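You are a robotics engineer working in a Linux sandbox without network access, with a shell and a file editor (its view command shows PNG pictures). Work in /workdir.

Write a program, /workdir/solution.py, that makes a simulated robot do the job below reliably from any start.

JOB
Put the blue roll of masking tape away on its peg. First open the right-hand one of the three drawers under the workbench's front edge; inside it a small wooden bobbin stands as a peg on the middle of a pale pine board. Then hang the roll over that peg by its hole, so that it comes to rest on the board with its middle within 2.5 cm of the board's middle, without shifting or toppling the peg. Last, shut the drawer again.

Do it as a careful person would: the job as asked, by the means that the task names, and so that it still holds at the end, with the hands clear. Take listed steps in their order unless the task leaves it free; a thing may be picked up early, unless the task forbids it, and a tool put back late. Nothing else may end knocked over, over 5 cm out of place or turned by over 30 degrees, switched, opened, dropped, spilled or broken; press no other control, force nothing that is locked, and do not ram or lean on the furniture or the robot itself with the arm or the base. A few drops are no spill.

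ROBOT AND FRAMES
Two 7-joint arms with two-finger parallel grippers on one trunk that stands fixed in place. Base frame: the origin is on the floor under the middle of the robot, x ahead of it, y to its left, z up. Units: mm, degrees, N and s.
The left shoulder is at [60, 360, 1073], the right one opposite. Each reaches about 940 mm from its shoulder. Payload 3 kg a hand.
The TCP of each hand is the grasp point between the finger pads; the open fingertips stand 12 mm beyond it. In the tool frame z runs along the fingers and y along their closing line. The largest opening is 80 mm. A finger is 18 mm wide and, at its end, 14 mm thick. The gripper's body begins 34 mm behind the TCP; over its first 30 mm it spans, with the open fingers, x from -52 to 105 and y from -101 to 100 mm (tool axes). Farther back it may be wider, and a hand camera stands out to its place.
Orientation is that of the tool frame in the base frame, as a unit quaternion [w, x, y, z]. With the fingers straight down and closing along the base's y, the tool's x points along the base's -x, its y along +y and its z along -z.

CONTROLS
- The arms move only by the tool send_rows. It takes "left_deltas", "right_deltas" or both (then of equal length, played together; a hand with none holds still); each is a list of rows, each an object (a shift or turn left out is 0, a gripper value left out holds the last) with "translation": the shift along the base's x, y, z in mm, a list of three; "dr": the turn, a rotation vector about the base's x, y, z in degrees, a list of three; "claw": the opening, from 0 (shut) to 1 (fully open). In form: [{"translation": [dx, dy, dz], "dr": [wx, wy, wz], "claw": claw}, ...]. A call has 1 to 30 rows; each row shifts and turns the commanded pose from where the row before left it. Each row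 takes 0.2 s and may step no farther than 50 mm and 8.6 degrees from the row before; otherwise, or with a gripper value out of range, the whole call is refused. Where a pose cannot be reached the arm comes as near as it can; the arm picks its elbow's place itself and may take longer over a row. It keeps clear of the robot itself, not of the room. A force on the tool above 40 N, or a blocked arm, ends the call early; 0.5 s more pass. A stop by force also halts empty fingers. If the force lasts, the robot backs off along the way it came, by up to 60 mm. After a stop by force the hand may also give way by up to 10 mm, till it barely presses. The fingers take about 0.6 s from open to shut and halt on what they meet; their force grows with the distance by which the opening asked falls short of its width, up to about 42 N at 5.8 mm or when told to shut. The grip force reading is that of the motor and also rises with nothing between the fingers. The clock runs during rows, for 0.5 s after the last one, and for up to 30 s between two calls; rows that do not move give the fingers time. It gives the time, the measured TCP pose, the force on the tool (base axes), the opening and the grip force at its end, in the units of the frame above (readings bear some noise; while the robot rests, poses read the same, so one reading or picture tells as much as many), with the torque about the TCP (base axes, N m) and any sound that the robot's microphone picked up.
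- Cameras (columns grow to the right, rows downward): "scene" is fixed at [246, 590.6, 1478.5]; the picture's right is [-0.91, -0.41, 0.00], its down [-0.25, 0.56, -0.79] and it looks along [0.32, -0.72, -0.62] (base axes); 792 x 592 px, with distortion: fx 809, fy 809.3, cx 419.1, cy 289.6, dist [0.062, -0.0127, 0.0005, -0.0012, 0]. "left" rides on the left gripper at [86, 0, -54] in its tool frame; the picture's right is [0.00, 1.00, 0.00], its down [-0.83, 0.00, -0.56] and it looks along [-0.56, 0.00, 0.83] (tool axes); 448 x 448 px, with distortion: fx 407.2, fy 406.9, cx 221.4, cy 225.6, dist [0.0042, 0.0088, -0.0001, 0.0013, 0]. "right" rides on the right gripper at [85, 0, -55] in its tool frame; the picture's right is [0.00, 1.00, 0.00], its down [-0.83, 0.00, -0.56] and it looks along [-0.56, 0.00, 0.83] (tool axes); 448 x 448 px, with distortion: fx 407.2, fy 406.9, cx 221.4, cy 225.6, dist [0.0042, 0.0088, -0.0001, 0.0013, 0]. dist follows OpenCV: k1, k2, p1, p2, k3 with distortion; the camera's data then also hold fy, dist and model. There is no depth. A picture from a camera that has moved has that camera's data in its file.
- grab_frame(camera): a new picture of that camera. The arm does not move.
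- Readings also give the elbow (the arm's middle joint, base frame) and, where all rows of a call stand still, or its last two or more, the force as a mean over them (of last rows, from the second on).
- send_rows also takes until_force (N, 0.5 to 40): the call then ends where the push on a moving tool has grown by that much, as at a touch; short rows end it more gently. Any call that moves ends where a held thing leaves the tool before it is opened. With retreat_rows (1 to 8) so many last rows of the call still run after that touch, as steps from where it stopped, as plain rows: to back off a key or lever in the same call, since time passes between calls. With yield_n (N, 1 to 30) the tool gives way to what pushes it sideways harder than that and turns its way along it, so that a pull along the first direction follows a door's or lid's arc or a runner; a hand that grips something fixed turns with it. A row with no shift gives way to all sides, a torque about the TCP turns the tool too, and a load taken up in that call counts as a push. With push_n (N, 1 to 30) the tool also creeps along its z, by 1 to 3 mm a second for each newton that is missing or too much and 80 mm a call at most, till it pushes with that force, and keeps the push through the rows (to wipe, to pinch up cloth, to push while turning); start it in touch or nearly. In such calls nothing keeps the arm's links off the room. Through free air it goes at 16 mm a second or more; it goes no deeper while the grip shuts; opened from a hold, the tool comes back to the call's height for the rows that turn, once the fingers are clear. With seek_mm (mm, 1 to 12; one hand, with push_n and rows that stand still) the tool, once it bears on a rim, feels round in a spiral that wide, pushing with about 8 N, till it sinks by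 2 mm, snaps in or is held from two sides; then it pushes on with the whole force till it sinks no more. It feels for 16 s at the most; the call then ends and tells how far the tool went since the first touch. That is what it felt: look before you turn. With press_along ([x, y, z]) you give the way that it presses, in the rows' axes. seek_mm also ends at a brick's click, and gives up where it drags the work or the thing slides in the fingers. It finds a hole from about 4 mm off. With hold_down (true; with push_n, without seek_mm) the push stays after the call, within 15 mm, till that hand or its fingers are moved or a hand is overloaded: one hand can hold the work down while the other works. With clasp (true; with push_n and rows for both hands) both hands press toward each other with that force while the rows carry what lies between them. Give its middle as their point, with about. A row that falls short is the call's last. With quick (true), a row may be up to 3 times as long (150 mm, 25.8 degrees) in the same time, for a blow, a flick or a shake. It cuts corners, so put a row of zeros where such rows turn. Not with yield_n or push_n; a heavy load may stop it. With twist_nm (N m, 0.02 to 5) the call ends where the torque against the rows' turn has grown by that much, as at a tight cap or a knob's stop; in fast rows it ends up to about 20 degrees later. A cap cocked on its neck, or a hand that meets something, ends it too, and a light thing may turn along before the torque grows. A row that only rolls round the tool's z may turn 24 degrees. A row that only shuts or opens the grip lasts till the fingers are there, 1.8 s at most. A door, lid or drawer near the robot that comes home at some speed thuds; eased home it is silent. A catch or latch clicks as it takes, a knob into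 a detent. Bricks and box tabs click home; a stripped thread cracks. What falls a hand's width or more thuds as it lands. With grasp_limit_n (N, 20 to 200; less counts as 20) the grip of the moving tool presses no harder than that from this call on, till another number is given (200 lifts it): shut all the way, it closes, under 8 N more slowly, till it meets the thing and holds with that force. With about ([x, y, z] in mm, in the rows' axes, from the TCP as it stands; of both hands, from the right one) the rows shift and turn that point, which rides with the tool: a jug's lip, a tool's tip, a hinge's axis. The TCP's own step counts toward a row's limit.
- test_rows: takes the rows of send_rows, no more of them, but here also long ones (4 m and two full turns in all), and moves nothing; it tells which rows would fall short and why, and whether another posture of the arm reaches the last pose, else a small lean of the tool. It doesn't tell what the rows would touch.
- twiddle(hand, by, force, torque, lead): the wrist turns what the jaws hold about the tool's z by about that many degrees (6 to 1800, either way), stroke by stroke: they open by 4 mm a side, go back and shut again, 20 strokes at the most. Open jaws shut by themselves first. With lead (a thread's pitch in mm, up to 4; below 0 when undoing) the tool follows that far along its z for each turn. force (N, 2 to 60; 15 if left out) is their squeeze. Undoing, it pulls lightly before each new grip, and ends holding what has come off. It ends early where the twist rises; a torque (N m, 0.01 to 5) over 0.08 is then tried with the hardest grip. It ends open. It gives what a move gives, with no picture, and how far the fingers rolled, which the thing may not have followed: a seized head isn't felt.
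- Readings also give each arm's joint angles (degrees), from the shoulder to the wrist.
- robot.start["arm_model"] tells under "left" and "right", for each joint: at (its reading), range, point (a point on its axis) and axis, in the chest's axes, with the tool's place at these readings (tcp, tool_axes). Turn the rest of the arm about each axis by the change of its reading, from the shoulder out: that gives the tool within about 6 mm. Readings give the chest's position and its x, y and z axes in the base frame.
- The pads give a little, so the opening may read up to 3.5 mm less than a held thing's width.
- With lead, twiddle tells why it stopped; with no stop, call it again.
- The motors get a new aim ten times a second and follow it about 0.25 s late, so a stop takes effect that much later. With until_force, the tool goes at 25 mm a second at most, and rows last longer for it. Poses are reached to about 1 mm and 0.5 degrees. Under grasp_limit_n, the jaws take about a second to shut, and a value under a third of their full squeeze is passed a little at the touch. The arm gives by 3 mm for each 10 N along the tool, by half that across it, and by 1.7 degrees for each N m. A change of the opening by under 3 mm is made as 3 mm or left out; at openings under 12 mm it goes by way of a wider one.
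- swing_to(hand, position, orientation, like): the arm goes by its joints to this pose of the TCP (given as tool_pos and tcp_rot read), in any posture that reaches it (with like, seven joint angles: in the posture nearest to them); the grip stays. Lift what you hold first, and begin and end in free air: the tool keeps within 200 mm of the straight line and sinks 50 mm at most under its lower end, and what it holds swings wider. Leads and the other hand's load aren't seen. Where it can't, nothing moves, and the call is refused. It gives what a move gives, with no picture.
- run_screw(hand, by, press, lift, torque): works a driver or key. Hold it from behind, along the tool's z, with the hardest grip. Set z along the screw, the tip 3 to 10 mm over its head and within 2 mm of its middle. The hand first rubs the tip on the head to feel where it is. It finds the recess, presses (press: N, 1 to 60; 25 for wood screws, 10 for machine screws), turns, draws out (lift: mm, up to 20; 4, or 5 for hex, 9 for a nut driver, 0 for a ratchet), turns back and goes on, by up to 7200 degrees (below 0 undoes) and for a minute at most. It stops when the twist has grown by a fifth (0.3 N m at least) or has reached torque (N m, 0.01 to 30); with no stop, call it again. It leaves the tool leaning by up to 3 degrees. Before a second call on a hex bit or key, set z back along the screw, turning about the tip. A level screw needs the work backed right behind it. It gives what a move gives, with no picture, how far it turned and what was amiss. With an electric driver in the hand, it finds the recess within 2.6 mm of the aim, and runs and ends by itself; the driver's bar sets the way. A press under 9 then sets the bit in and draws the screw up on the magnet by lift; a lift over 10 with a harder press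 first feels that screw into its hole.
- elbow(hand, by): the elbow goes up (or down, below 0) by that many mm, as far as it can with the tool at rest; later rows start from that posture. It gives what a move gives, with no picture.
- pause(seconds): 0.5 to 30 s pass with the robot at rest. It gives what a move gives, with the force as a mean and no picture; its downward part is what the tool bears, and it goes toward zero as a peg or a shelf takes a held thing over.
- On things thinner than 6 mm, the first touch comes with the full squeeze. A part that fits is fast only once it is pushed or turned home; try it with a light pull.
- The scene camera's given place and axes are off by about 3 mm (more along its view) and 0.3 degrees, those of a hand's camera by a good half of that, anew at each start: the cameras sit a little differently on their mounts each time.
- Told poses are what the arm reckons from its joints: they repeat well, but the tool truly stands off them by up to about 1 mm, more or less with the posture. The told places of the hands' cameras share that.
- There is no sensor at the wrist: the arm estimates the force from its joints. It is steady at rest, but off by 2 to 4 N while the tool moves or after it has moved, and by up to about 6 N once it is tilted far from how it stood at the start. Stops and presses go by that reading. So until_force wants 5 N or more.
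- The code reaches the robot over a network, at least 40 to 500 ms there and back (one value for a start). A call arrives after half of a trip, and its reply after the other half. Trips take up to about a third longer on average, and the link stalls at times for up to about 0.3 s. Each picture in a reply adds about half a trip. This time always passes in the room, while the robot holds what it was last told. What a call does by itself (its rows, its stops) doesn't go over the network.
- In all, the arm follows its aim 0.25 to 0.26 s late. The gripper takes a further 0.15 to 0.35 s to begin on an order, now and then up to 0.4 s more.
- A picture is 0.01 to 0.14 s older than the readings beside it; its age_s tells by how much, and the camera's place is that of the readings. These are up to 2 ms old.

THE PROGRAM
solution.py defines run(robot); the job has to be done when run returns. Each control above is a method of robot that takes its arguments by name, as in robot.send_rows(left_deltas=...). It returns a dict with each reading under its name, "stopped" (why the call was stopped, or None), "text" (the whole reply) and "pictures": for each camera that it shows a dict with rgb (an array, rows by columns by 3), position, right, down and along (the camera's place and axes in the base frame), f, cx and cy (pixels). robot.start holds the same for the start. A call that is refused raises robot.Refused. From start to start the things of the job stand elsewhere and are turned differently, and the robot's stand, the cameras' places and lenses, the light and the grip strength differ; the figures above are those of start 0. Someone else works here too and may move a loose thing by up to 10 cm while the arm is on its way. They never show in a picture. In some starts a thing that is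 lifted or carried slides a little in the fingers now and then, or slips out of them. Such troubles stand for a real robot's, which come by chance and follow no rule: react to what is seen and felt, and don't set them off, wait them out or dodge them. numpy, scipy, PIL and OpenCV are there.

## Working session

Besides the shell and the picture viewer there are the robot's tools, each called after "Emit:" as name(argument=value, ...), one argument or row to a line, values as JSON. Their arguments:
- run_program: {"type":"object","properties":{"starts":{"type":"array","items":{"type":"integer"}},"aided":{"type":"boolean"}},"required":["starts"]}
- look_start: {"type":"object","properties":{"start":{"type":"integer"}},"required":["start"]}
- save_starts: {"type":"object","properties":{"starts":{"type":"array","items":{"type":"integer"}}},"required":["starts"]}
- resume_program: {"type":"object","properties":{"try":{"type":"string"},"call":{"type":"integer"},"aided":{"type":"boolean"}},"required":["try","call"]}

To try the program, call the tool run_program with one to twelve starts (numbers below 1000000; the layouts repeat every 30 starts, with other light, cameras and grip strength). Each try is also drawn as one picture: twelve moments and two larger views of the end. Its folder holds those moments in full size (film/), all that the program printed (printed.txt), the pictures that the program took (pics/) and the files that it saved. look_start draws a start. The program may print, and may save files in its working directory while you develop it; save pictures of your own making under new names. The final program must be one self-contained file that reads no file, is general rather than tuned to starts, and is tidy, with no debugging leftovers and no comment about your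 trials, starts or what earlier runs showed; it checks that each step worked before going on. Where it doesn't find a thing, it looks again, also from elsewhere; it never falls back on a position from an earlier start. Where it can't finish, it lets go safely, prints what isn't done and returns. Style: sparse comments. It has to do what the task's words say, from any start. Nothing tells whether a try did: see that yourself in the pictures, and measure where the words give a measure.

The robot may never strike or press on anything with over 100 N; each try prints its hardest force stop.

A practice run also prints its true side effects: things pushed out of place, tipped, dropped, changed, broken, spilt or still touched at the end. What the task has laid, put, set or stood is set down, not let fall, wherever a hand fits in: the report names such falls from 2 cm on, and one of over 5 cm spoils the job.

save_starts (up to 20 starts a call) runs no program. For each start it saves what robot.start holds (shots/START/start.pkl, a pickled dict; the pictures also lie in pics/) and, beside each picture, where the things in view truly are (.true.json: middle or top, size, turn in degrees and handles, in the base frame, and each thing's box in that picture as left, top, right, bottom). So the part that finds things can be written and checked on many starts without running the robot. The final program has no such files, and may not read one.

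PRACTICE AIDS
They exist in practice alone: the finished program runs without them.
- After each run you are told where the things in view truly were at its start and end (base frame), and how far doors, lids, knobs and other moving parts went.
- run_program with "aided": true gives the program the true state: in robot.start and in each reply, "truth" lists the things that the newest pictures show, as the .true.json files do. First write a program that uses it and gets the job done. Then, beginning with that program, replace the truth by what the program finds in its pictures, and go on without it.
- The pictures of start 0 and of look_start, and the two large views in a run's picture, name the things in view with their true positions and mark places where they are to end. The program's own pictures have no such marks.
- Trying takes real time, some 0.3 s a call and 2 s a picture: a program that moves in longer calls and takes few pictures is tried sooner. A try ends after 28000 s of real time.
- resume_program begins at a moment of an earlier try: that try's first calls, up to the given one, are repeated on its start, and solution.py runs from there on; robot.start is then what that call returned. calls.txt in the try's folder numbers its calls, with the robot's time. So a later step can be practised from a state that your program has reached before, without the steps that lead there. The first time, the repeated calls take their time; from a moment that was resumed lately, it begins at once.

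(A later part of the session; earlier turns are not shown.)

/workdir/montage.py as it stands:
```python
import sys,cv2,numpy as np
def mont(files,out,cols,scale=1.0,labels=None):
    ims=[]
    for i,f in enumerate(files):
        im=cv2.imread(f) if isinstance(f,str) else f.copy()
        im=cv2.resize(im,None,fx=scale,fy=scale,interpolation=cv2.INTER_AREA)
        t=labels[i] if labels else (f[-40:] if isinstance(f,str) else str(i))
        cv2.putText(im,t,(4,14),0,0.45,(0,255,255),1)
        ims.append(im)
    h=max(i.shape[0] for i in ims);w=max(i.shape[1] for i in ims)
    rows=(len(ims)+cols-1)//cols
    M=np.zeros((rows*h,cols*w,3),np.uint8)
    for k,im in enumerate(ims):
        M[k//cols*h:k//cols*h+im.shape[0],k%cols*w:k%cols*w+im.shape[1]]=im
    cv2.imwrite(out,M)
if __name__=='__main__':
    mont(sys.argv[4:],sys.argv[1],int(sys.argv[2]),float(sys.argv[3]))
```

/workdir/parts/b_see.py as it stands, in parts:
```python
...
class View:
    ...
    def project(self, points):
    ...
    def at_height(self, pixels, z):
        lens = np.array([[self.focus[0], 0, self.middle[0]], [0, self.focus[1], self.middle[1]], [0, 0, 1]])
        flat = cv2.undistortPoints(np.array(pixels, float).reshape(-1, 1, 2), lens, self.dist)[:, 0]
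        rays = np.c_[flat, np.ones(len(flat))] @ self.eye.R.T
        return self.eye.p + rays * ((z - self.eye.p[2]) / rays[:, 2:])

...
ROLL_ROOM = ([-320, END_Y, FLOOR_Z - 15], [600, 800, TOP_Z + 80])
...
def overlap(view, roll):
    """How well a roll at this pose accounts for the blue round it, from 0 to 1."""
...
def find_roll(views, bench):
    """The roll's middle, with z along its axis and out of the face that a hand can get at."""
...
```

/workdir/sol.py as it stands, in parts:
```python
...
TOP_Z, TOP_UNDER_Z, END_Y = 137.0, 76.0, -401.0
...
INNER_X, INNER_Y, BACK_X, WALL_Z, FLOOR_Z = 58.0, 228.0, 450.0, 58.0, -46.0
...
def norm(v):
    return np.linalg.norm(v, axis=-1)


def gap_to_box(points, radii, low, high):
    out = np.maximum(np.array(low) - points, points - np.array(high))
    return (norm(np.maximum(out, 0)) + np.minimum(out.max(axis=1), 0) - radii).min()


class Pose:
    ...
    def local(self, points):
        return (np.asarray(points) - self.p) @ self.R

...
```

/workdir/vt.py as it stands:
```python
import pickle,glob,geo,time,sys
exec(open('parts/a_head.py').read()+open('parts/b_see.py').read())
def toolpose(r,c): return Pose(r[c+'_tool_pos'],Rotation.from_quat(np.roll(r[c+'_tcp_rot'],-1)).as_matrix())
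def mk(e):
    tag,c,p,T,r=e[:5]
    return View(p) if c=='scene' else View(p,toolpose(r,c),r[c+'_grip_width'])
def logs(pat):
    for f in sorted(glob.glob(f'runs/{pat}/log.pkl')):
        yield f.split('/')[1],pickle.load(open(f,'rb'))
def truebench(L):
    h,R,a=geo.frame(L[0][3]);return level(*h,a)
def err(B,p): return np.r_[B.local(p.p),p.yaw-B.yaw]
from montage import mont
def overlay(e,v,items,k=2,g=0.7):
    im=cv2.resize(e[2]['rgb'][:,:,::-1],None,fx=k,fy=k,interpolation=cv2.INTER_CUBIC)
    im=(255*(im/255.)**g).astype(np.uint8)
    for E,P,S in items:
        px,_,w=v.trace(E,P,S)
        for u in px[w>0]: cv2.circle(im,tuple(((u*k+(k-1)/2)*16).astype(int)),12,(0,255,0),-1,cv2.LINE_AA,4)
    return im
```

View /workdir/v/a.png

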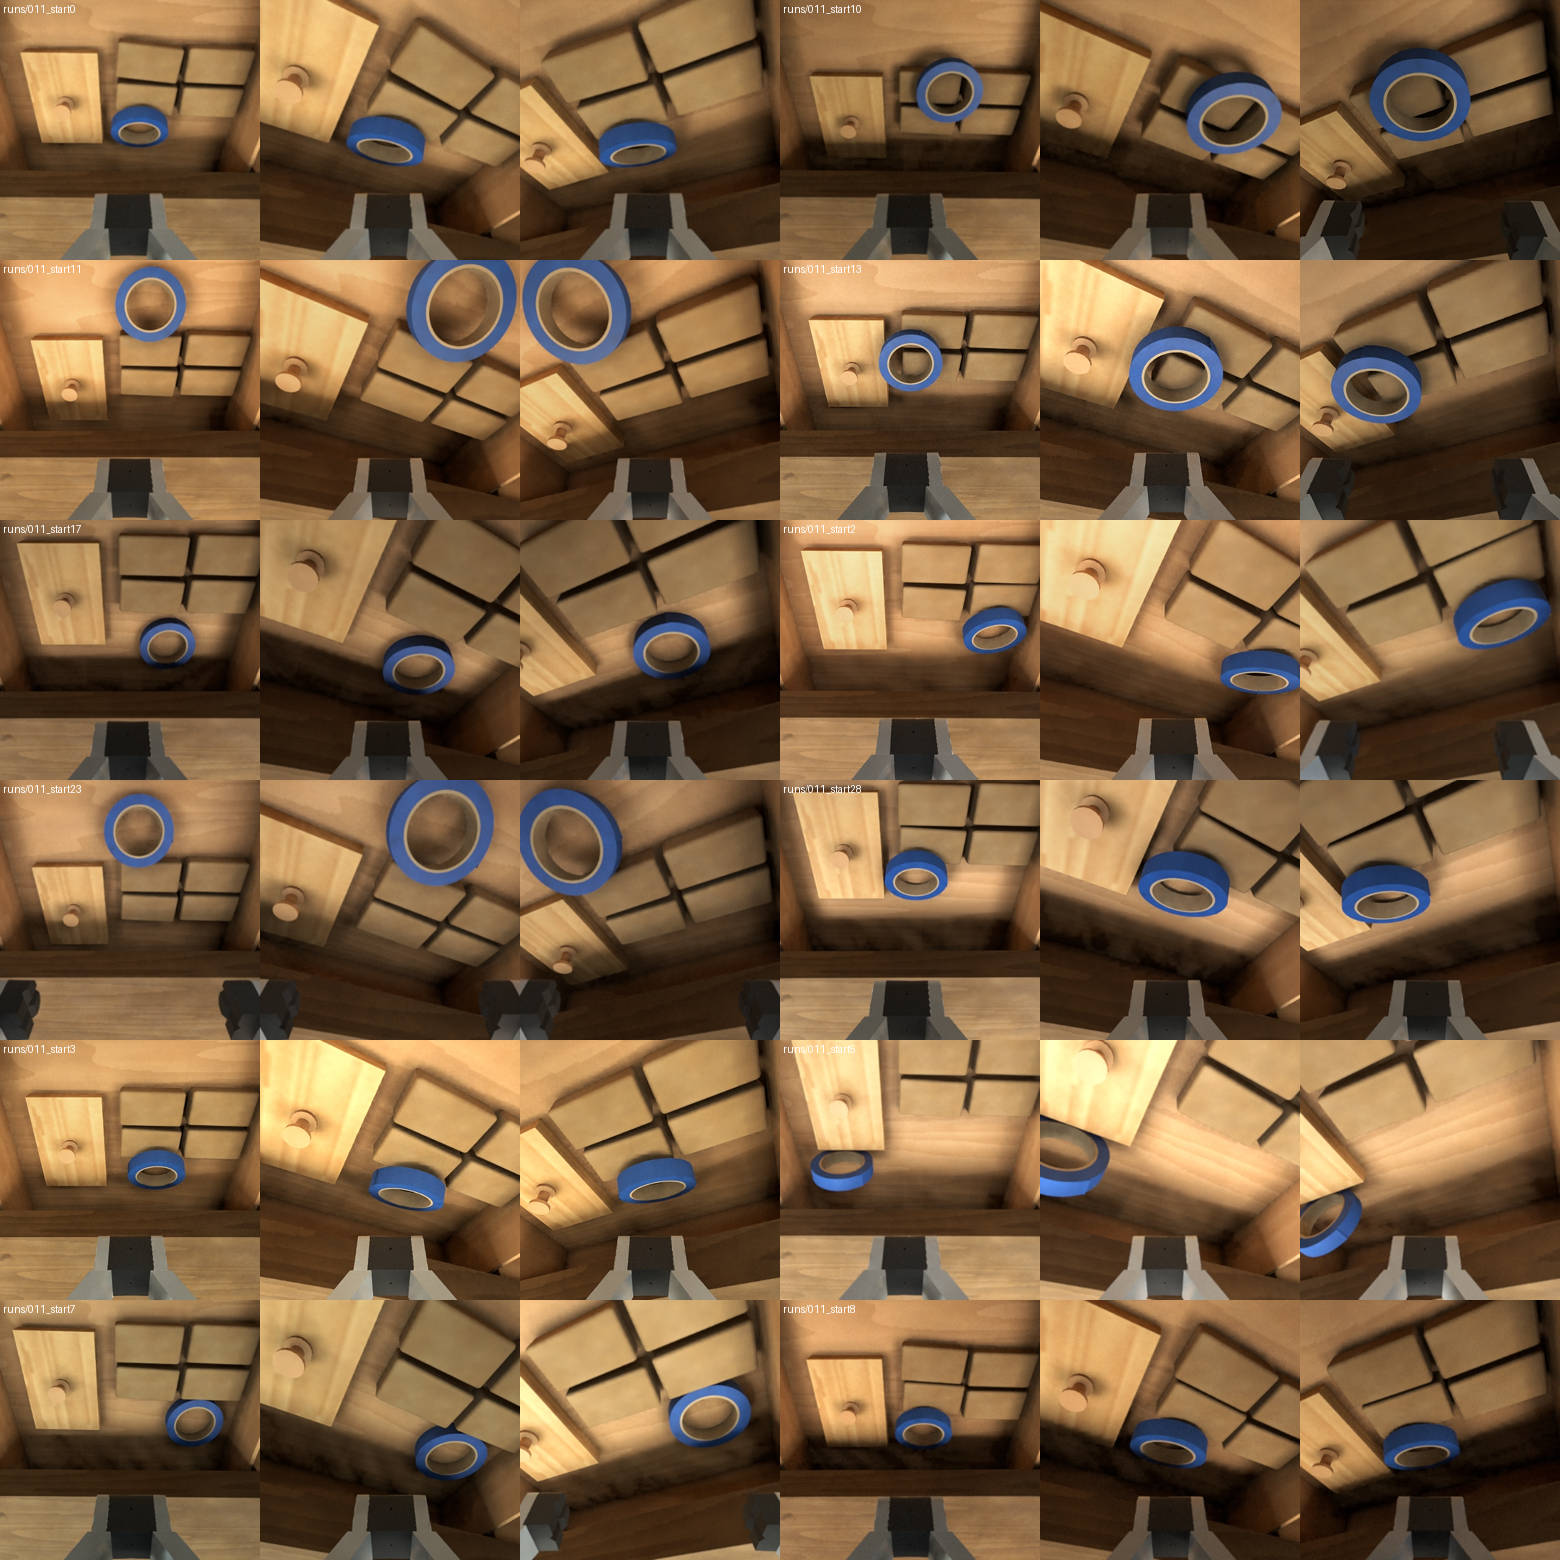

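```bash
cd /workdir && cat > t8.py <<'E'
from vt import *
np.set_printoptions(precision=1,suppress=True,linewidth=200)
import collections
E=collections.defaultdict(list)
for n,L in logs(sys.argv[1]):
    b=truebench(L)
    for i,e in enumerate(L):
        if e[0] not in ('pick','locate_roll','hang_roll'): continue
        t=e[3].get('masking tape')
        if not t: continue
        v=mk(e);t0=time.time();r=find_roll([v],b);dt=time.time()-t0
        if not r: print(n,i,e[0],e[1],'None',b.local(t['centre']),'%.1fs'%dt); continue
        d=b.local(r.p)-b.local(t['centre']);tt=min(t['tilt'],180-t['tilt'])
        E[e[0],e[1]=='scene'].append(np.r_[d,r.tilt-tt,overlap(v,r),dt])
        if norm(d)>(12 if e[1]=='scene' else 4) or abs(r.tilt-tt)>4: print(n,i,e[0],e[1],d,'tilt %.0f true %.0f m %.3f'%(r.tilt,tt,overlap(v,r)),b.local(t['centre']),'%.1fs'%dt,flush=True)
for k,a in E.items():
    a=np.array(a);np.set_printoptions(precision=2);print(k,len(a),a.mean(0),a.std(0),a.min(0),a.max(0))
E
(OMP_NUM_THREADS=1 python t8.py '008*' > /tmp/a.txt 2>&1 &) ; OMP_NUM_THREADS=1 timeout 500 python t8.py '0[01][90]*' > /tmp/b.txt 2>&1; cat /tmp/a.txt; echo; head -70 /tmp/b.txt; diff parts/b_see1.py parts/b_see.py
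```

```text
008_start12 5 locate_roll scene [  7.2 -14.5  -0.5] tilt 0 true 0 m 0.843 [162.1  72.9 150. ] 2.3s
008_start12 12 hang_roll left None [162.8  76.  150. ] 0.0s
008_start12 13 locate_roll scene [  7.5 -14.8  -0.5] tilt 0 true 0 m 0.846 [162.8  76.  150. ] 2.4s
008_start12 20 hang_roll left None [103.7  63.6 150. ] 0.0s
008_start12 21 locate_roll scene [  6.8 -16.   -0.5] tilt 0 true 0 m 0.828 [103.7  63.6 150. ] 2.4s
008_start13 5 locate_roll scene None [160.9  76.4 150. ] 2.3s
008_start13 11 hang_roll left None [186.3  31.8 150. ] 0.0s
008_start13 12 locate_roll scene None [186.3  31.8 150. ] 0.0s
008_start13 13 locate_roll left [ 4.3 -0.9 -0.5] tilt 0 true 0 m 0.708 [186.3  31.8 150. ] 0.1s
008_start14 12 hang_roll left None [  82.2 -171.8  151. ] 0.0s
008_start14 19 hang_roll left None [  85.2 -171.5  151. ] 0.0s
008_start14 27 hang_roll left None [  50.2 -152.8  151. ] 0.0s
008_start14 28 locate_roll scene [  6.  -13.8  -1.5] tilt 0 true 0 m 0.327 [  50.2 -152.8  151. ] 2.3s
008_start15 5 locate_roll scene [ 15.3 -18.1  -1.5] tilt 0 true 0 m 0.505 [ 53.6 171.8 151. ] 2.4s
008_start16 7 pick left [-2.6  9.  -1.5] tilt 0 true 0 m 0.882 [ 205.4 -213.5  151. ] 0.1s
008_start16 8 hang_roll left None [ 208.2 -223.9  151. ] 0.0s
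008_start16 9 locate_roll scene [11.   4.7 -1.5] tilt 0 true 0 m 0.488 [ 208.2 -223.9  151. ] 2.3s
008_start18 6 locate_roll scene [11.6  7.9 -0.5] tilt 0 true 0 m 0.901 [ 93.3 -11.9 150. ] 2.2s
008_start18 13 hang_roll left None [ 80.6  -7.8 150. ] 0.0s
008_start18 14 locate_roll scene [23.3 29.9 -0.5] tilt 0 true 0 m 0.255 [ 80.6  -7.8 150. ] 2.4s
008_start18 18 pick right [-14.5 -10.4  -0.5] tilt 0 true 0 m 0.757 [142.7  38.1 150. ] 0.1s
008_start18 19 hang_roll right None [150.2  43.5 150. ] 0.0s
008_start18 20 locate_roll scene [12.4  9.1 -0.5] tilt 0 true 0 m 0.894 [150.2  43.5 150. ] 2.3s
008_start26 5 locate_roll scene [ 16.1 -21.8  -1.5] tilt 0 true 0 m 0.661 [ 151.7 -132.3  151. ] 2.2s
008_start26 9 pick right [ 4.  -1.2 -1.5] tilt 0 true 0 m 0.913 [ 204.  -118.5  151. ] 0.1s
008_start26 10 hang_roll right None [ 204.  -118.5  151. ] 0.0s
008_start26 11 locate_roll scene [ 12.9 -16.9  -1.5] tilt 0 true 0 m 0.818 [ 204.  -118.5  151. ] 2.3s
008_start4 12 hang_roll left None [ 81.  44. 150.] 0.0s
008_start4 18 hang_roll left None [ 84. -55. 150.] 0.0s
008_start4 19 locate_roll scene [ 18.4  59.  -76. ] tilt 6 true 0 m 0.825 [ 84. -55. 150.] 2.3s
008_start6 5 locate_roll scene [ 26.7 -45.2 -68.7] tilt 6 true 0 m 0.821 [147.4 241.7 150. ] 2.3s
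008_start9 12 hang_roll right None [ 82.1  -0.2 150. ] 0.0s
008_start9 20 hang_roll right None [ 82.1   0.8 150. ] 0.0s
008_start9 28 hang_roll right None [ 82.1  -0.2 150. ] 0.0s
008_start9 36 hang_roll right None [ 81.1  -0.2 150. ] 0.0s
008_start9 37 locate_roll scene [ 17.2 -23.6  -0.5] tilt 0 true 0 m 0.271 [ 81.1  -0.2 150. ] 2.3s
008_start9 44 hang_roll right None [ 82.1   0.8 150. ] 0.0s
008_start9 52 hang_roll right None [ 81.1   0.8 150. ] 0.0s
008_start9 60 hang_roll right None [ 81.1   0.8 150. ] 0.0s
008_start9 68 hang_roll right None [ 82.1  -0.2 150. ] 0.0s
008_start9 69 locate_roll scene [ 14.8 -20.9 -20.8] tilt 2 true 0 m 0.928 [ 82.1  -0.2 150. ] 2.5s
008_start9 76 hang_roll right None [ 82.1  -0.2 150. ] 0.0s
008_start9 84 hang_roll right None [ 82.1   0.8 150. ] 0.0s
('locate_roll', True) 31 [ 7.32 -5.48 -6.11  0.44  0.74  2.34] [ 8.47 17.41 17.78  1.43  0.18  0.07] [ -9.16 -45.19 -76.02   0.     0.25   2.23] [26.7  58.96 -0.5   5.72  0.93  2.51]
('pick', False) 97 [-0.4  -0.23 -0.79  0.    0.94  0.13] [2.13 1.73 0.45 0.   0.04 0.01] [-14.53 -10.35  -1.5    0.     0.76   0.09] [ 4.02  9.03 -0.5   0.    0.98  0.15]
('hang_roll', False) 11 [1.7  0.43 0.05 0.   0.81 1.63] [1.33 1.32 0.5  0.   0.05 0.39] [-0.05 -1.76 -0.5   0.    0.72  0.39] [3.69 2.5  0.5  0.   0.89 1.82]
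('locate_roll', False) 2 [ 3.53 -0.07 -0.5   0.    0.73  0.88] [0.81 0.81 0.   0.   0.02 0.74] [ 2.72 -0.88 -0.5   0.    0.71  0.13] [ 4.34  0.74 -0.5   0.    0.75  1.62]

009_start19 5 locate_roll scene None [ 204.4 -155.3  151. ] 0.0s
009_start19 6 locate_roll left [ 6.  -3.1 -1.5] tilt 0 true 0 m 0.850 [ 204.4 -155.3  151. ] 1.5s
009_start19 12 hang_roll left None [ 201.4 -153.4  151. ] 0.0s
009_start19 13 locate_roll scene None [ 201.4 -153.4  151. ] 0.0s
009_start19 14 locate_roll left [ 6.6 -3.3 -1.5] tilt 0 true 0 m 0.861 [ 201.4 -153.4  151. ] 1.6s
009_start20 8 pick left [-2.3  3.2 -0.5] tilt 0 true 0 m 0.948 [ 78.2 241.9 150. ] 0.1s
009_start20 9 pick left [-2.4  3.5 -0.5] tilt 0 true 0 m 0.980 [ 78.2 241.9 150. ] 0.1s
009_start20 15 hang_roll left [0.5 4.1 0.5] tilt 0 true 0 m 0.833 [ -67.4 -102.3   -9. ] 1.7s
009_start21 5 locate_roll scene [ 14.1 -10.9  -0.5] tilt 0 true 0 m 0.845 [145.8 105.1 150. ] 0.2s
009_start22 5 locate_roll scene None [146.8  40.7 151. ] 0.0s
009_start22 6 locate_roll left [ 3.1  4.6 -1.5] tilt 0 true 0 m 0.776 [146.8  40.7 151. ] 1.6s
009_start22 10 pick left [-1.1  3.8 -1.5] tilt 0 true 0 m 0.986 [146.8  40.7 151. ] 0.1s
009_start22 13 hang_roll left None [145.8  44.7 170. ] 0.0s
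009_start22 14 locate_roll scene None [ 25.7  64.1 151. ] 2.4s
009_start22 18 pick left [-1.9  3.3 -1.5] tilt 0 true 0 m 0.969 [ 25.7  64.1 151. ] 0.1s
009_start25 5 locate_roll scene None [ 64.6 142.3 151. ] 0.0s
009_start25 6 locate_roll left [ 1.8  3.6 -1.5] tilt 0 true 0 m 0.919 [ 64.6 142.3 151. ] 1.6s
009_start25 11 hang_roll left None [ 90.8  85.4 151. ] 0.0s
009_start27 5 locate_roll scene None [161.6 -11.2 150. ] 0.0s
009_start27 6 locate_roll left [ 7.6  1.3 -0.5] tilt 0 true 0 m 0.602 [161.6 -11.2 150. ] 1.6s
009_start28 5 locate_roll scene [-5.6 15.5 -0.5] tilt 0 true 0 m 0.805 [131.9  21.6 150. ] 2.2s
009_start9 5 locate_roll scene [  9.1 -17.6  -0.5] tilt 0 true 0 m 0.500 [  60.1 -193.4  150. ] 2.3s
009_start9 10 hang_roll left None [ 113.7 -140.8  150. ] 0.0s
010_start0 6 locate_roll scene [ 14.3 -23.6 -24.1] tilt 1 true 0 m 0.933 [193.2 129.5 150. ] 2.4s
010_start0 8 pick left [-6.7 -0.1 -0.5] tilt 0 true 0 m 0.952 [193.2 129.5 150. ] 0.1s
010_start0 9 pick left [-6.4 -0.1 -0.5] tilt 0 true 0 m 0.938 [193.2 129.5 150. ] 0.1s
010_start0 10 pick left [-6.4  0.2 -0.5] tilt 0 true 0 m 0.971 [193.2 129.5 150. ] 0.1s
010_start0 16 hang_roll left [-4.6  1.8  0.1] tilt 26 true 27 m 0.950 [-44.6   8.7 -10. ] 0.3s
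010_start0 17 hang_roll left [-4.2  2.3 -0.5] tilt 26 true 27 m 0.949 [-44.6   8.7 -10. ] 0.3s
010_start0 18 hang_roll left [-3.8  2.2 -0.8] tilt 26 true 27 m 0.946 [-44.6   8.7 -10. ] 0.4s
010_start0 19 hang_roll left [-4.1  2.  -0.5] tilt 26 true 27 m 0.946 [-44.6   8.7 -10. ] 1.8s
010_start0 20 hang_roll left [-4.1  2.3 -0.7] tilt 26 true 27 m 0.948 [-44.6   8.7 -10. ] 0.4s
010_start0 21 hang_roll left [-4.9  1.8  0.4] tilt 26 true 27 m 0.947 [-44.6   8.7 -10. ] 1.8s
010_start0 22 hang_roll left [-4.2  2.1 -0.2] tilt 26 true 27 m 0.947 [-44.6   8.7 -10. ] 1.2s
010_start0 23 hang_roll left [-3.8  2.3 -0.6] tilt 26 true 27 m 0.946 [-44.6   8.7 -10. ] 0.2s
010_start0 24 hang_roll left [-3.9  2.6 -0.9] tilt 26 true 27 m 0.948 [-44.6   8.7 -10. ] 1.8s
010_start0 25 hang_roll left [-5.1  1.6  1. ] tilt 26 true 27 m 0.946 [-44.6   8.7 -10. ] 0.3s
010_start0 26 hang_roll left [-3.9  3.  -1.1] tilt 26 true 27 m 0.948 [-44.6   8.7 -10. ] 0.2s
010_start0 27 hang_roll left [-4.4  2.1  0.2] tilt 26 true 27 m 0.945 [-44.6   8.7 -10. ] 1.8s
010_start1 7 pick right [-4.  -1.3 -1.5] tilt 0 true 0 m 0.904 [ 166.4 -112.9  151. ] 0.1s
010_start1 8 pick right [-3.6 -1.3 -1.5] tilt 0 true 0 m 0.911 [ 166.4 -112.9  151. ] 0.1s
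010_start1 10 hang_roll left None [ 109.7 -141.6  151. ] 0.0s
010_start1 17 hang_roll left None [ 110.8 -138.6  151. ] 0.0s
010_start11 13 hang_roll left [ 3.1  4.2 -0.5] tilt 0 true 0 m 0.861 [-76.  10.   2.] 1.3s
010_start11 20 hang_roll left [ 4.   2.2 -0.5] tilt 0 true 0 m 0.850 [ -40. -101.   -8.] 1.7s
010_start15 5 locate_roll scene [ 16.9 -20.1  -1.5] tilt 0 true 0 m 0.454 [ 53.6 171.8 151. ] 2.4s
010_start15 12 hang_roll left None [  2.5 104.  151. ] 0.0s
010_start15 13 locate_roll scene [ 20.9 -27.7  -1.5] tilt 0 true 0 m 0.333 [  2.5 104.  151. ] 2.4s
010_start15 19 hang_roll left None [  5.6 103.1 151. ] 0.0s
010_start15 20 locate_roll scene [ 11.7 -13.8  -1.5] tilt 0 true 0 m 0.686 [  5.6 103.1 151. ] 2.3s
010_start2 7 pick left [-3.9  1.7 -0.5] tilt 0 true 0 m 0.926 [141.2 -34.3 150. ] 0.1s
010_start2 8 pick left [-3.8  1.4 -0.5] tilt 0 true 0 m 0.913 [141.2 -34.3 150. ] 0.1s
010_start2 9 pick left [-4.   2.  -0.5] tilt 0 true 0 m 0.923 [141.2 -34.3 150. ] 0.1s
010_start2 13 hang_roll left [-3.3  2.9  0.6] tilt 29 true 29 m 0.959 [-96.8  10.3  -9. ] 0.3s
010_start2 21 hang_roll right [ 5.  -1.9  0.5] tilt 0 true 0 m 0.822 [-113.4 -100.4   -9. ] 1.7s
010_start20 8 pick left [-2.3  3.4 -0.5] tilt 0 true 0 m 0.949 [ 78.2 241.9 150. ] 0.1s
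010_start20 9 pick left [-2.3  3.6 -0.5] tilt 0 true 0 m 0.984 [ 78.2 241.9 150. ] 0.1s
010_start20 12 hang_roll left [ 19.9  24.1 -28.8] tilt 75 true 78 m 0.939 [-24.9  98.1  40. ] 1.6s
010_start20 13 hang_roll left [ 17.4  22.4 -26.4] tilt 72 true 78 m 0.930 [-24.9  98.1  40. ] 1.5s
010_start20 14 hang_roll left [ 21.   24.6 -29.1] tilt 73 true 78 m 0.940 [-24.9  98.1  40. ] 1.6s
010_start20 15 hang_roll left [ 20.9  24.4 -28.7] tilt 74 true 78 m 0.922 [-24.9  98.1  40. ] 1.6s
010_start20 16 hang_roll left [ 19.8  24.  -28.3] tilt 72 true 78 m 0.931 [-24.9  98.1  40. ] 1.5s
010_start20 17 hang_roll left [  8.3  15.4 -15.7] tilt 37 true 78 m 0.917 [-24.9  98.1  40. ] 1.5s
010_start20 18 hang_roll left [ 19.1  23.3 -27.2] tilt 75 true 78 m 0.917 [-24.9  98.1  40. ] 1.6s
010_start20 19 hang_roll left [ 26.4  28.6 -35.4] tilt 71 true 78 m 0.936 [-24.9  98.1  40. ] 1.6s
010_start20 20 hang_roll left [ 1.9 10.1 -7.8] tilt 76 true 78 m 0.923 [-24.9  98.1  40. ] 1.6s
010_start20 21 hang_roll left [ 19.3  23.1 -27.2] tilt 75 true 78 m 0.925 [-24.9  98.1  40. ] 1.7s
010_start20 22 hang_roll left [  4.2  12.  -10.8] tilt 76 true 78 m 0.929 [-24.9  98.1  40. ] 1.6s
010_start20 23 hang_roll left [ 20.   24.6 -29.3] tilt 25 true 78 m 0.913 [-24.9  98.1  40. ] 1.6s
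010_start21 5 locate_roll scene [11.1 -9.5 -0.5] tilt 0 true 0 m 0.939 [ 77.5  41.4 150. ] 0.2s
97a98
> ROLL_ROOM = ([-320, END_Y, FLOOR_Z - 15], [600, 800, TOP_Z + 80])
239,240c240,242
<     if roll.local(view.eye.p)[2] > ROLL_H / 2:
<         view.paint(shape, roll(CORE), 0)
---
>     height = roll.local(view.eye.p)[2]
>     if abs(height) > ROLL_H / 2:
>         view.paint(shape, roll(CORE * np.sign(height)), 0)
247c249
< def fit_roll(view, guess, loose):
---
> def fit_roll(views, guess, loose):
255,256c257,258
<     def cost(v):
<         return 0.002 * v @ v - overlap(view, posed(v))
---
>     def match(v):
>         return np.mean([overlap(view, posed(v)) for view in views])
261,262c263,264
<         best = minimize(cost, best, method="Nelder-Mead", options=options).x
<     return overlap(view, posed(best)), posed(best)
---
>         best = minimize(lambda v: 0.002 * v @ v - match(v), best, method="Nelder-Mead", options=options).x
>     return match(best), posed(best)
265,267c267,269
< def find_roll(view, bench):
<     """The roll's middle, with z along its axis."""
<     _, _, stats, middles = cv2.connectedComponentsWithStats(view.blue)
---
> def find_roll(views, bench):
>     """The roll's middle, with z along its axis and out of the face that a hand can get at."""
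>     _, _, stats, middles = cv2.connectedComponentsWithStats(views[0].blue)
268a271
>     blobs = middles[1:][np.argsort(-areas)[:min(3, np.count_nonzero(areas > 500))]]
270,282c273,289
<     fits = [(0.75, None)]
<     for blob in np.argsort(-areas)[:min(3, np.count_nonzero(areas > 500))]:
<         for z in heights:
<             _, flat = fit_roll(view, Pose(view.at_height(middles[blob + 1], z)[0], bench.R), (30, 30, 0, 0, 0))
<             match, roll = fit_roll(view, flat, (20, 20, 20, 15, 15))
<             if gap_to_box(bench.local([roll.p]), 0, [-320, END_Y, FLOOR_Z - 15], [600, 800, TOP_Z + 80]) < 0:
<                 fits.append((match, roll))
<     roll = max(fits, key=lambda fit: fit[0])[1]
<     if roll and roll.tilt < 5:
<         z = heights[np.abs(heights - roll.p[2]).argmin()]
<         if abs(z - roll.p[2]) < 5 + norm(roll.p - view.eye.p) / 60:
<             return Pose(roll.p, bench.R).at_height(z)
<     return roll
---
>     guesses = [(z, np.eye(3)) for z in heights]
>     guesses += [(heights[1], turn(axis, tilt)) for axis in (Y, X) for tilt in (30, -30, 90, -60, 60)]
>     best, roll = 0.75, None
>     for (z, tilt), blob in product(guesses, blobs):
>         _, rough = fit_roll(views, Pose(views[0].at_height(blob, z)[0], bench.R @ tilt), (30, 30, 0, 0, 0))
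>         match, fit = fit_roll(views, rough, (20, 20, 20, 15, 15))
>         if match > best and gap_to_box(bench.local([fit.p]), 0, *ROLL_ROOM) < 0:
>             best, roll = match, fit
>         if best > 0.95:
>             break
>     if not roll:
>         return None
>     z = heights[np.abs(heights - roll.p[2]).argmin()]
>     if roll.tilt < 5 and abs(z - roll.p[2]) < 5 + norm(roll.p - views[0].eye.p) / 60:
>         return Pose(roll.p, bench.R).at_height(z)
>     axis = roll.R @ Z * np.sign(roll.R @ Z @ bench.R @ (2 * Z - X))
>     return Pose(roll.p, Rotation.from_quat(np.r_[np.cross(Z, axis), 1 + axis[2]]).as_matrix() @ bench.R)
288c295
<         fits.append(fit_roll(view, guess @ Pose([0, 0, 0], turn(Y, tilt)), (6, 4, 6, 3, 15)))
---
>         fits.append(fit_roll([view], guess @ Pose([0, 0, 0], turn(Y, tilt)), (6, 4, 6, 3, 15)))
```

```bash
cd /workdir && cp parts/b_see.py parts/b_see2.py && python - <<'E'
s=open('parts/b_see.py').read()
s=s.replace('''ROLL_ROOM = ([-320, END_Y, FLOOR_Z - 15], [600, 800, TOP_Z + 80])
''','''OVER_TOP = ([-30, END_Y, TOP_Z - 30], [600, 800, TOP_Z + 80])
OVER_FLOOR = ([-320, -INNER_Y, FLOOR_Z - 15], [70, INNER_Y, TOP_UNDER_Z])
''')
s=s.replace('''        if match > best and gap_to_box(bench.local([fit.p]), 0, *ROLL_ROOM) < 0:
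''','''        if match > best and any(gap_to_box(bench.local([fit.p]), 0, *room) < 0 for room in (OVER_TOP, OVER_FLOOR)):
''')
s=s.replace('''    if roll.tilt < 5 and abs(z - roll.p[2]) < 5 + norm(roll.p - views[0].eye.p) / 60:
        return Pose(roll.p, bench.R).at_height(z)
''','''    if roll.tilt < 5 and abs(z - roll.p[2]) < max(8, norm(roll.p - views[0].eye.p) / 22):
        return Pose(views[0].at_height(views[0].project(roll.p), z)[0], bench.R)
''')
open('parts/b_see.py','w').write(s)
s=open('t8.py').read()
s=s.replace("if not r: print(n,i,e[0],e[1],'None',b.local(t['centre']),'%.1fs'%dt); continue","if not r: continue").replace("if not t: continue","if not t or 10<t['tilt']<170: continue").replace("else 4)","else 6)")
open('t8.py','w').write(s)
E
tail -4 /tmp/b.txt
(OMP_NUM_THREADS=1 python t8.py '008*' > /tmp/a.txt 2>&1 &) ; OMP_NUM_THREADS=1 timeout 500 python t8.py '0[01][90]*' > /tmp/b.txt 2>&1; cat /tmp/a.txt; echo; head -70 /tmp/b.txt
```

```text
('locate_roll', False) 9 [ 4.59  0.83 -1.8   1.78  0.79  1.44] [3.57 2.64 1.91 5.04 0.11 0.46] [-1.32 -3.3  -7.05 -0.    0.6   0.13] [ 9.6   4.57 -0.5  16.03  0.92  1.65]
('pick', False) 98 [-1.09 -0.03 -0.7  -0.02  0.94  0.14] [2.01 1.75 0.87 0.11 0.04 0.04] [-6.75 -3.21 -1.5  -0.56  0.8   0.11] [2.61 3.81 3.75 0.21 0.99 0.27]
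('hang_roll', False) 82 [ -4.83  39.44 -34.45  -0.66   0.85   1.33] [26.54 85.43 70.23  8.09  0.14  0.56] [ -67.46   -9.44 -202.5   -53.06    0.46    0.17] [ 32.69 246.42  10.13  10.09   0.97   1.84]
('locate_roll', True) 31 [ 13.05 -25.45 -26.74   3.42   0.79   2.25] [ 8.94 23.76 30.67  4.46  0.13  0.56] [ -5.61 -63.99 -78.96  -0.14   0.33   0.16] [24.13 15.49 -0.5  10.22  0.94  2.68]
008_start12 5 locate_roll scene [  7.5 -15.   -0.5] tilt 0 true 0 m 0.840 [162.1  72.9 150. ] 2.5s
008_start12 13 locate_roll scene [  7.5 -14.8  -0.5] tilt 0 true 0 m 0.848 [162.8  76.  150. ] 2.5s
008_start12 21 locate_roll scene [  5.9 -14.2  -0.5] tilt 0 true 0 m 0.847 [103.7  63.6 150. ] 2.5s
008_start16 7 pick left [-4.4 10.3 -1.5] tilt 0 true 0 m 0.930 [ 205.4 -213.5  151. ] 0.1s
008_start18 6 locate_roll scene [11.4  7.5 -0.5] tilt 0 true 0 m 0.906 [ 93.3 -11.9 150. ] 2.4s
008_start18 14 locate_roll scene [12.2  8.  -0.5] tilt 0 true 0 m 0.892 [ 80.6  -7.8 150. ] 2.5s
008_start18 18 pick right [-5.7 -9.3 -0.5] tilt 0 true 0 m 0.824 [142.7  38.1 150. ] 0.2s
008_start18 20 locate_roll scene [12.3  8.9 -0.5] tilt 0 true 0 m 0.897 [150.2  43.5 150. ] 2.4s
008_start26 5 locate_roll scene [ 11.3 -16.2  -1.5] tilt 0 true 0 m 0.828 [ 151.7 -132.3  151. ] 2.3s
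008_start26 11 locate_roll scene [ 12.5 -16.4  -1.5] tilt 0 true 0 m 0.824 [ 204.  -118.5  151. ] 2.4s
008_start9 69 locate_roll scene [ 14.8 -20.9 -20.8] tilt 2 true 0 m 0.928 [ 82.1  -0.2 150. ] 2.5s
('locate_roll', True) 31 [ 3.29 -4.99 -1.48  0.07  0.86  2.46] [6.57 7.91 3.56 0.4  0.05 0.08] [ -9.28 -20.9  -20.8    0.     0.76   2.34] [14.77  8.91 -0.5   2.24  0.93  2.65]
('pick', False) 97 [-0.42 -0.43 -0.79  0.    0.94  0.13] [1.55 1.93 0.45 0.   0.04 0.01] [-5.71 -9.32 -1.5   0.    0.82  0.1 ] [ 3.34 10.33 -0.5   0.    0.99  0.16]
('hang_roll', False) 11 [-1.01  0.31  0.05  0.    0.87  1.7 ] [1.15 1.32 0.5  0.   0.04 0.41] [-2.34 -1.91 -0.5   0.    0.79  0.4 ] [1.55 2.33 0.5  0.   0.91 1.9 ]
('locate_roll', False) 2 [-2.25 -0.96 -0.5   0.    0.91  0.9 ] [0.11 0.53 0.   0.   0.   0.76] [-2.35 -1.49 -0.5   0.    0.91  0.14] [-2.14 -0.43 -0.5   0.    0.91  1.66]

009_start21 5 locate_roll scene [12.1 -8.7 -0.5] tilt 0 true 0 m 0.953 [145.8 105.1 150. ] 0.2s
009_start28 5 locate_roll scene [-6.4 18.2 -0.5] tilt 0 true 0 m 0.815 [131.9  21.6 150. ] 2.3s
010_start0 8 pick left [-6.5 -0.2 -0.5] tilt 0 true 0 m 0.954 [193.2 129.5 150. ] 0.1s
010_start21 5 locate_roll scene [10.8 -9.  -0.5] tilt 0 true 0 m 0.948 [ 77.5  41.4 150. ] 0.2s
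010_start28 5 locate_roll scene [-6.2 18.1 -0.5] tilt 0 true 0 m 0.816 [131.9  21.6 150. ] 2.5s
010_start5 5 locate_roll scene [  4.5 -20.5  -0.5] tilt 0 true 0 m 0.877 [  51.5 -177.6  150. ] 2.3s
010_start5 12 hang_roll left [ -73.7  240.4 -202.5] tilt 0 true 0 m 0.879 [  52.4 -176.5  169. ] 1.9s
010_start5 13 hang_roll left [ -73.2  240.  -202.5] tilt 0 true 0 m 0.863 [  52.4 -176.5  169. ] 1.9s
010_start5 14 hang_roll left [ -73.9  239.1 -202.5] tilt 0 true 0 m 0.853 [  52.4 -176.5  169. ] 1.9s
010_start5 15 hang_roll left [ -73.7  239.9 -202.5] tilt 0 true 0 m 0.868 [  52.4 -176.5  169. ] 1.9s
010_start5 16 hang_roll left [ -73.6  239.6 -202.5] tilt 0 true 0 m 0.865 [  52.4 -176.5  169. ] 1.9s
010_start5 17 hang_roll left [ -73.3  240.  -202.5] tilt 0 true 0 m 0.868 [  52.4 -176.5  169. ] 1.8s
010_start5 18 hang_roll left [ -73.1  239.9 -202.5] tilt 0 true 0 m 0.864 [  52.4 -176.5  169. ] 1.8s
010_start5 19 hang_roll left [ -73.7  239.5 -202.5] tilt 0 true 0 m 0.864 [  52.4 -176.5  169. ] 1.9s
010_start5 20 hang_roll left [ -73.2  239.5 -202.5] tilt 0 true 0 m 0.853 [  52.4 -176.5  169. ] 1.8s
010_start5 21 hang_roll left [ -73.4  239.9 -202.5] tilt 0 true 0 m 0.870 [  52.4 -176.5  169. ] 1.7s
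010_start5 22 hang_roll left [ -73.5  240.1 -202.5] tilt 0 true 0 m 0.865 [  52.4 -176.5  169. ] 1.8s
010_start5 23 hang_roll left [ -73.6  239.7 -202.5] tilt 0 true 0 m 0.867 [  52.4 -176.5  169. ] 1.8s
('locate_roll', False) 7 [-0.06  1.44 -1.21  0.    0.91  1.43] [2.16 2.16 0.45 0.   0.03 0.53] [-2.43 -1.86 -1.5   0.    0.86  0.13] [ 3.13  3.92 -0.5   0.    0.96  1.7 ]
('pick', False) 90 [-1.33  0.1  -0.86  0.    0.95  0.14] [1.75 1.78 0.6  0.   0.03 0.03] [-6.45 -3.15 -1.5   0.    0.84  0.11] [3.02 3.79 0.5  0.   0.99 0.26]
('hang_roll', False) 31 [-28.99  93.07 -78.31   0.     0.88   1.7 ] [ 35.41 116.62  98.7    0.     0.03   0.41] [ -73.88   -2.73 -202.5     0.      0.78    0.17] [  2.18 240.39   0.5    0.     0.93   1.95]
('locate_roll', True) 18 [ 2.78 -1.49 -0.83  0.    0.88  2.16] [5.51 9.71 0.47 0.   0.05 0.7 ] [ -6.43 -20.51  -1.5    0.     0.76   0.16] [12.09 18.15 -0.5   0.    0.95  2.58]
```

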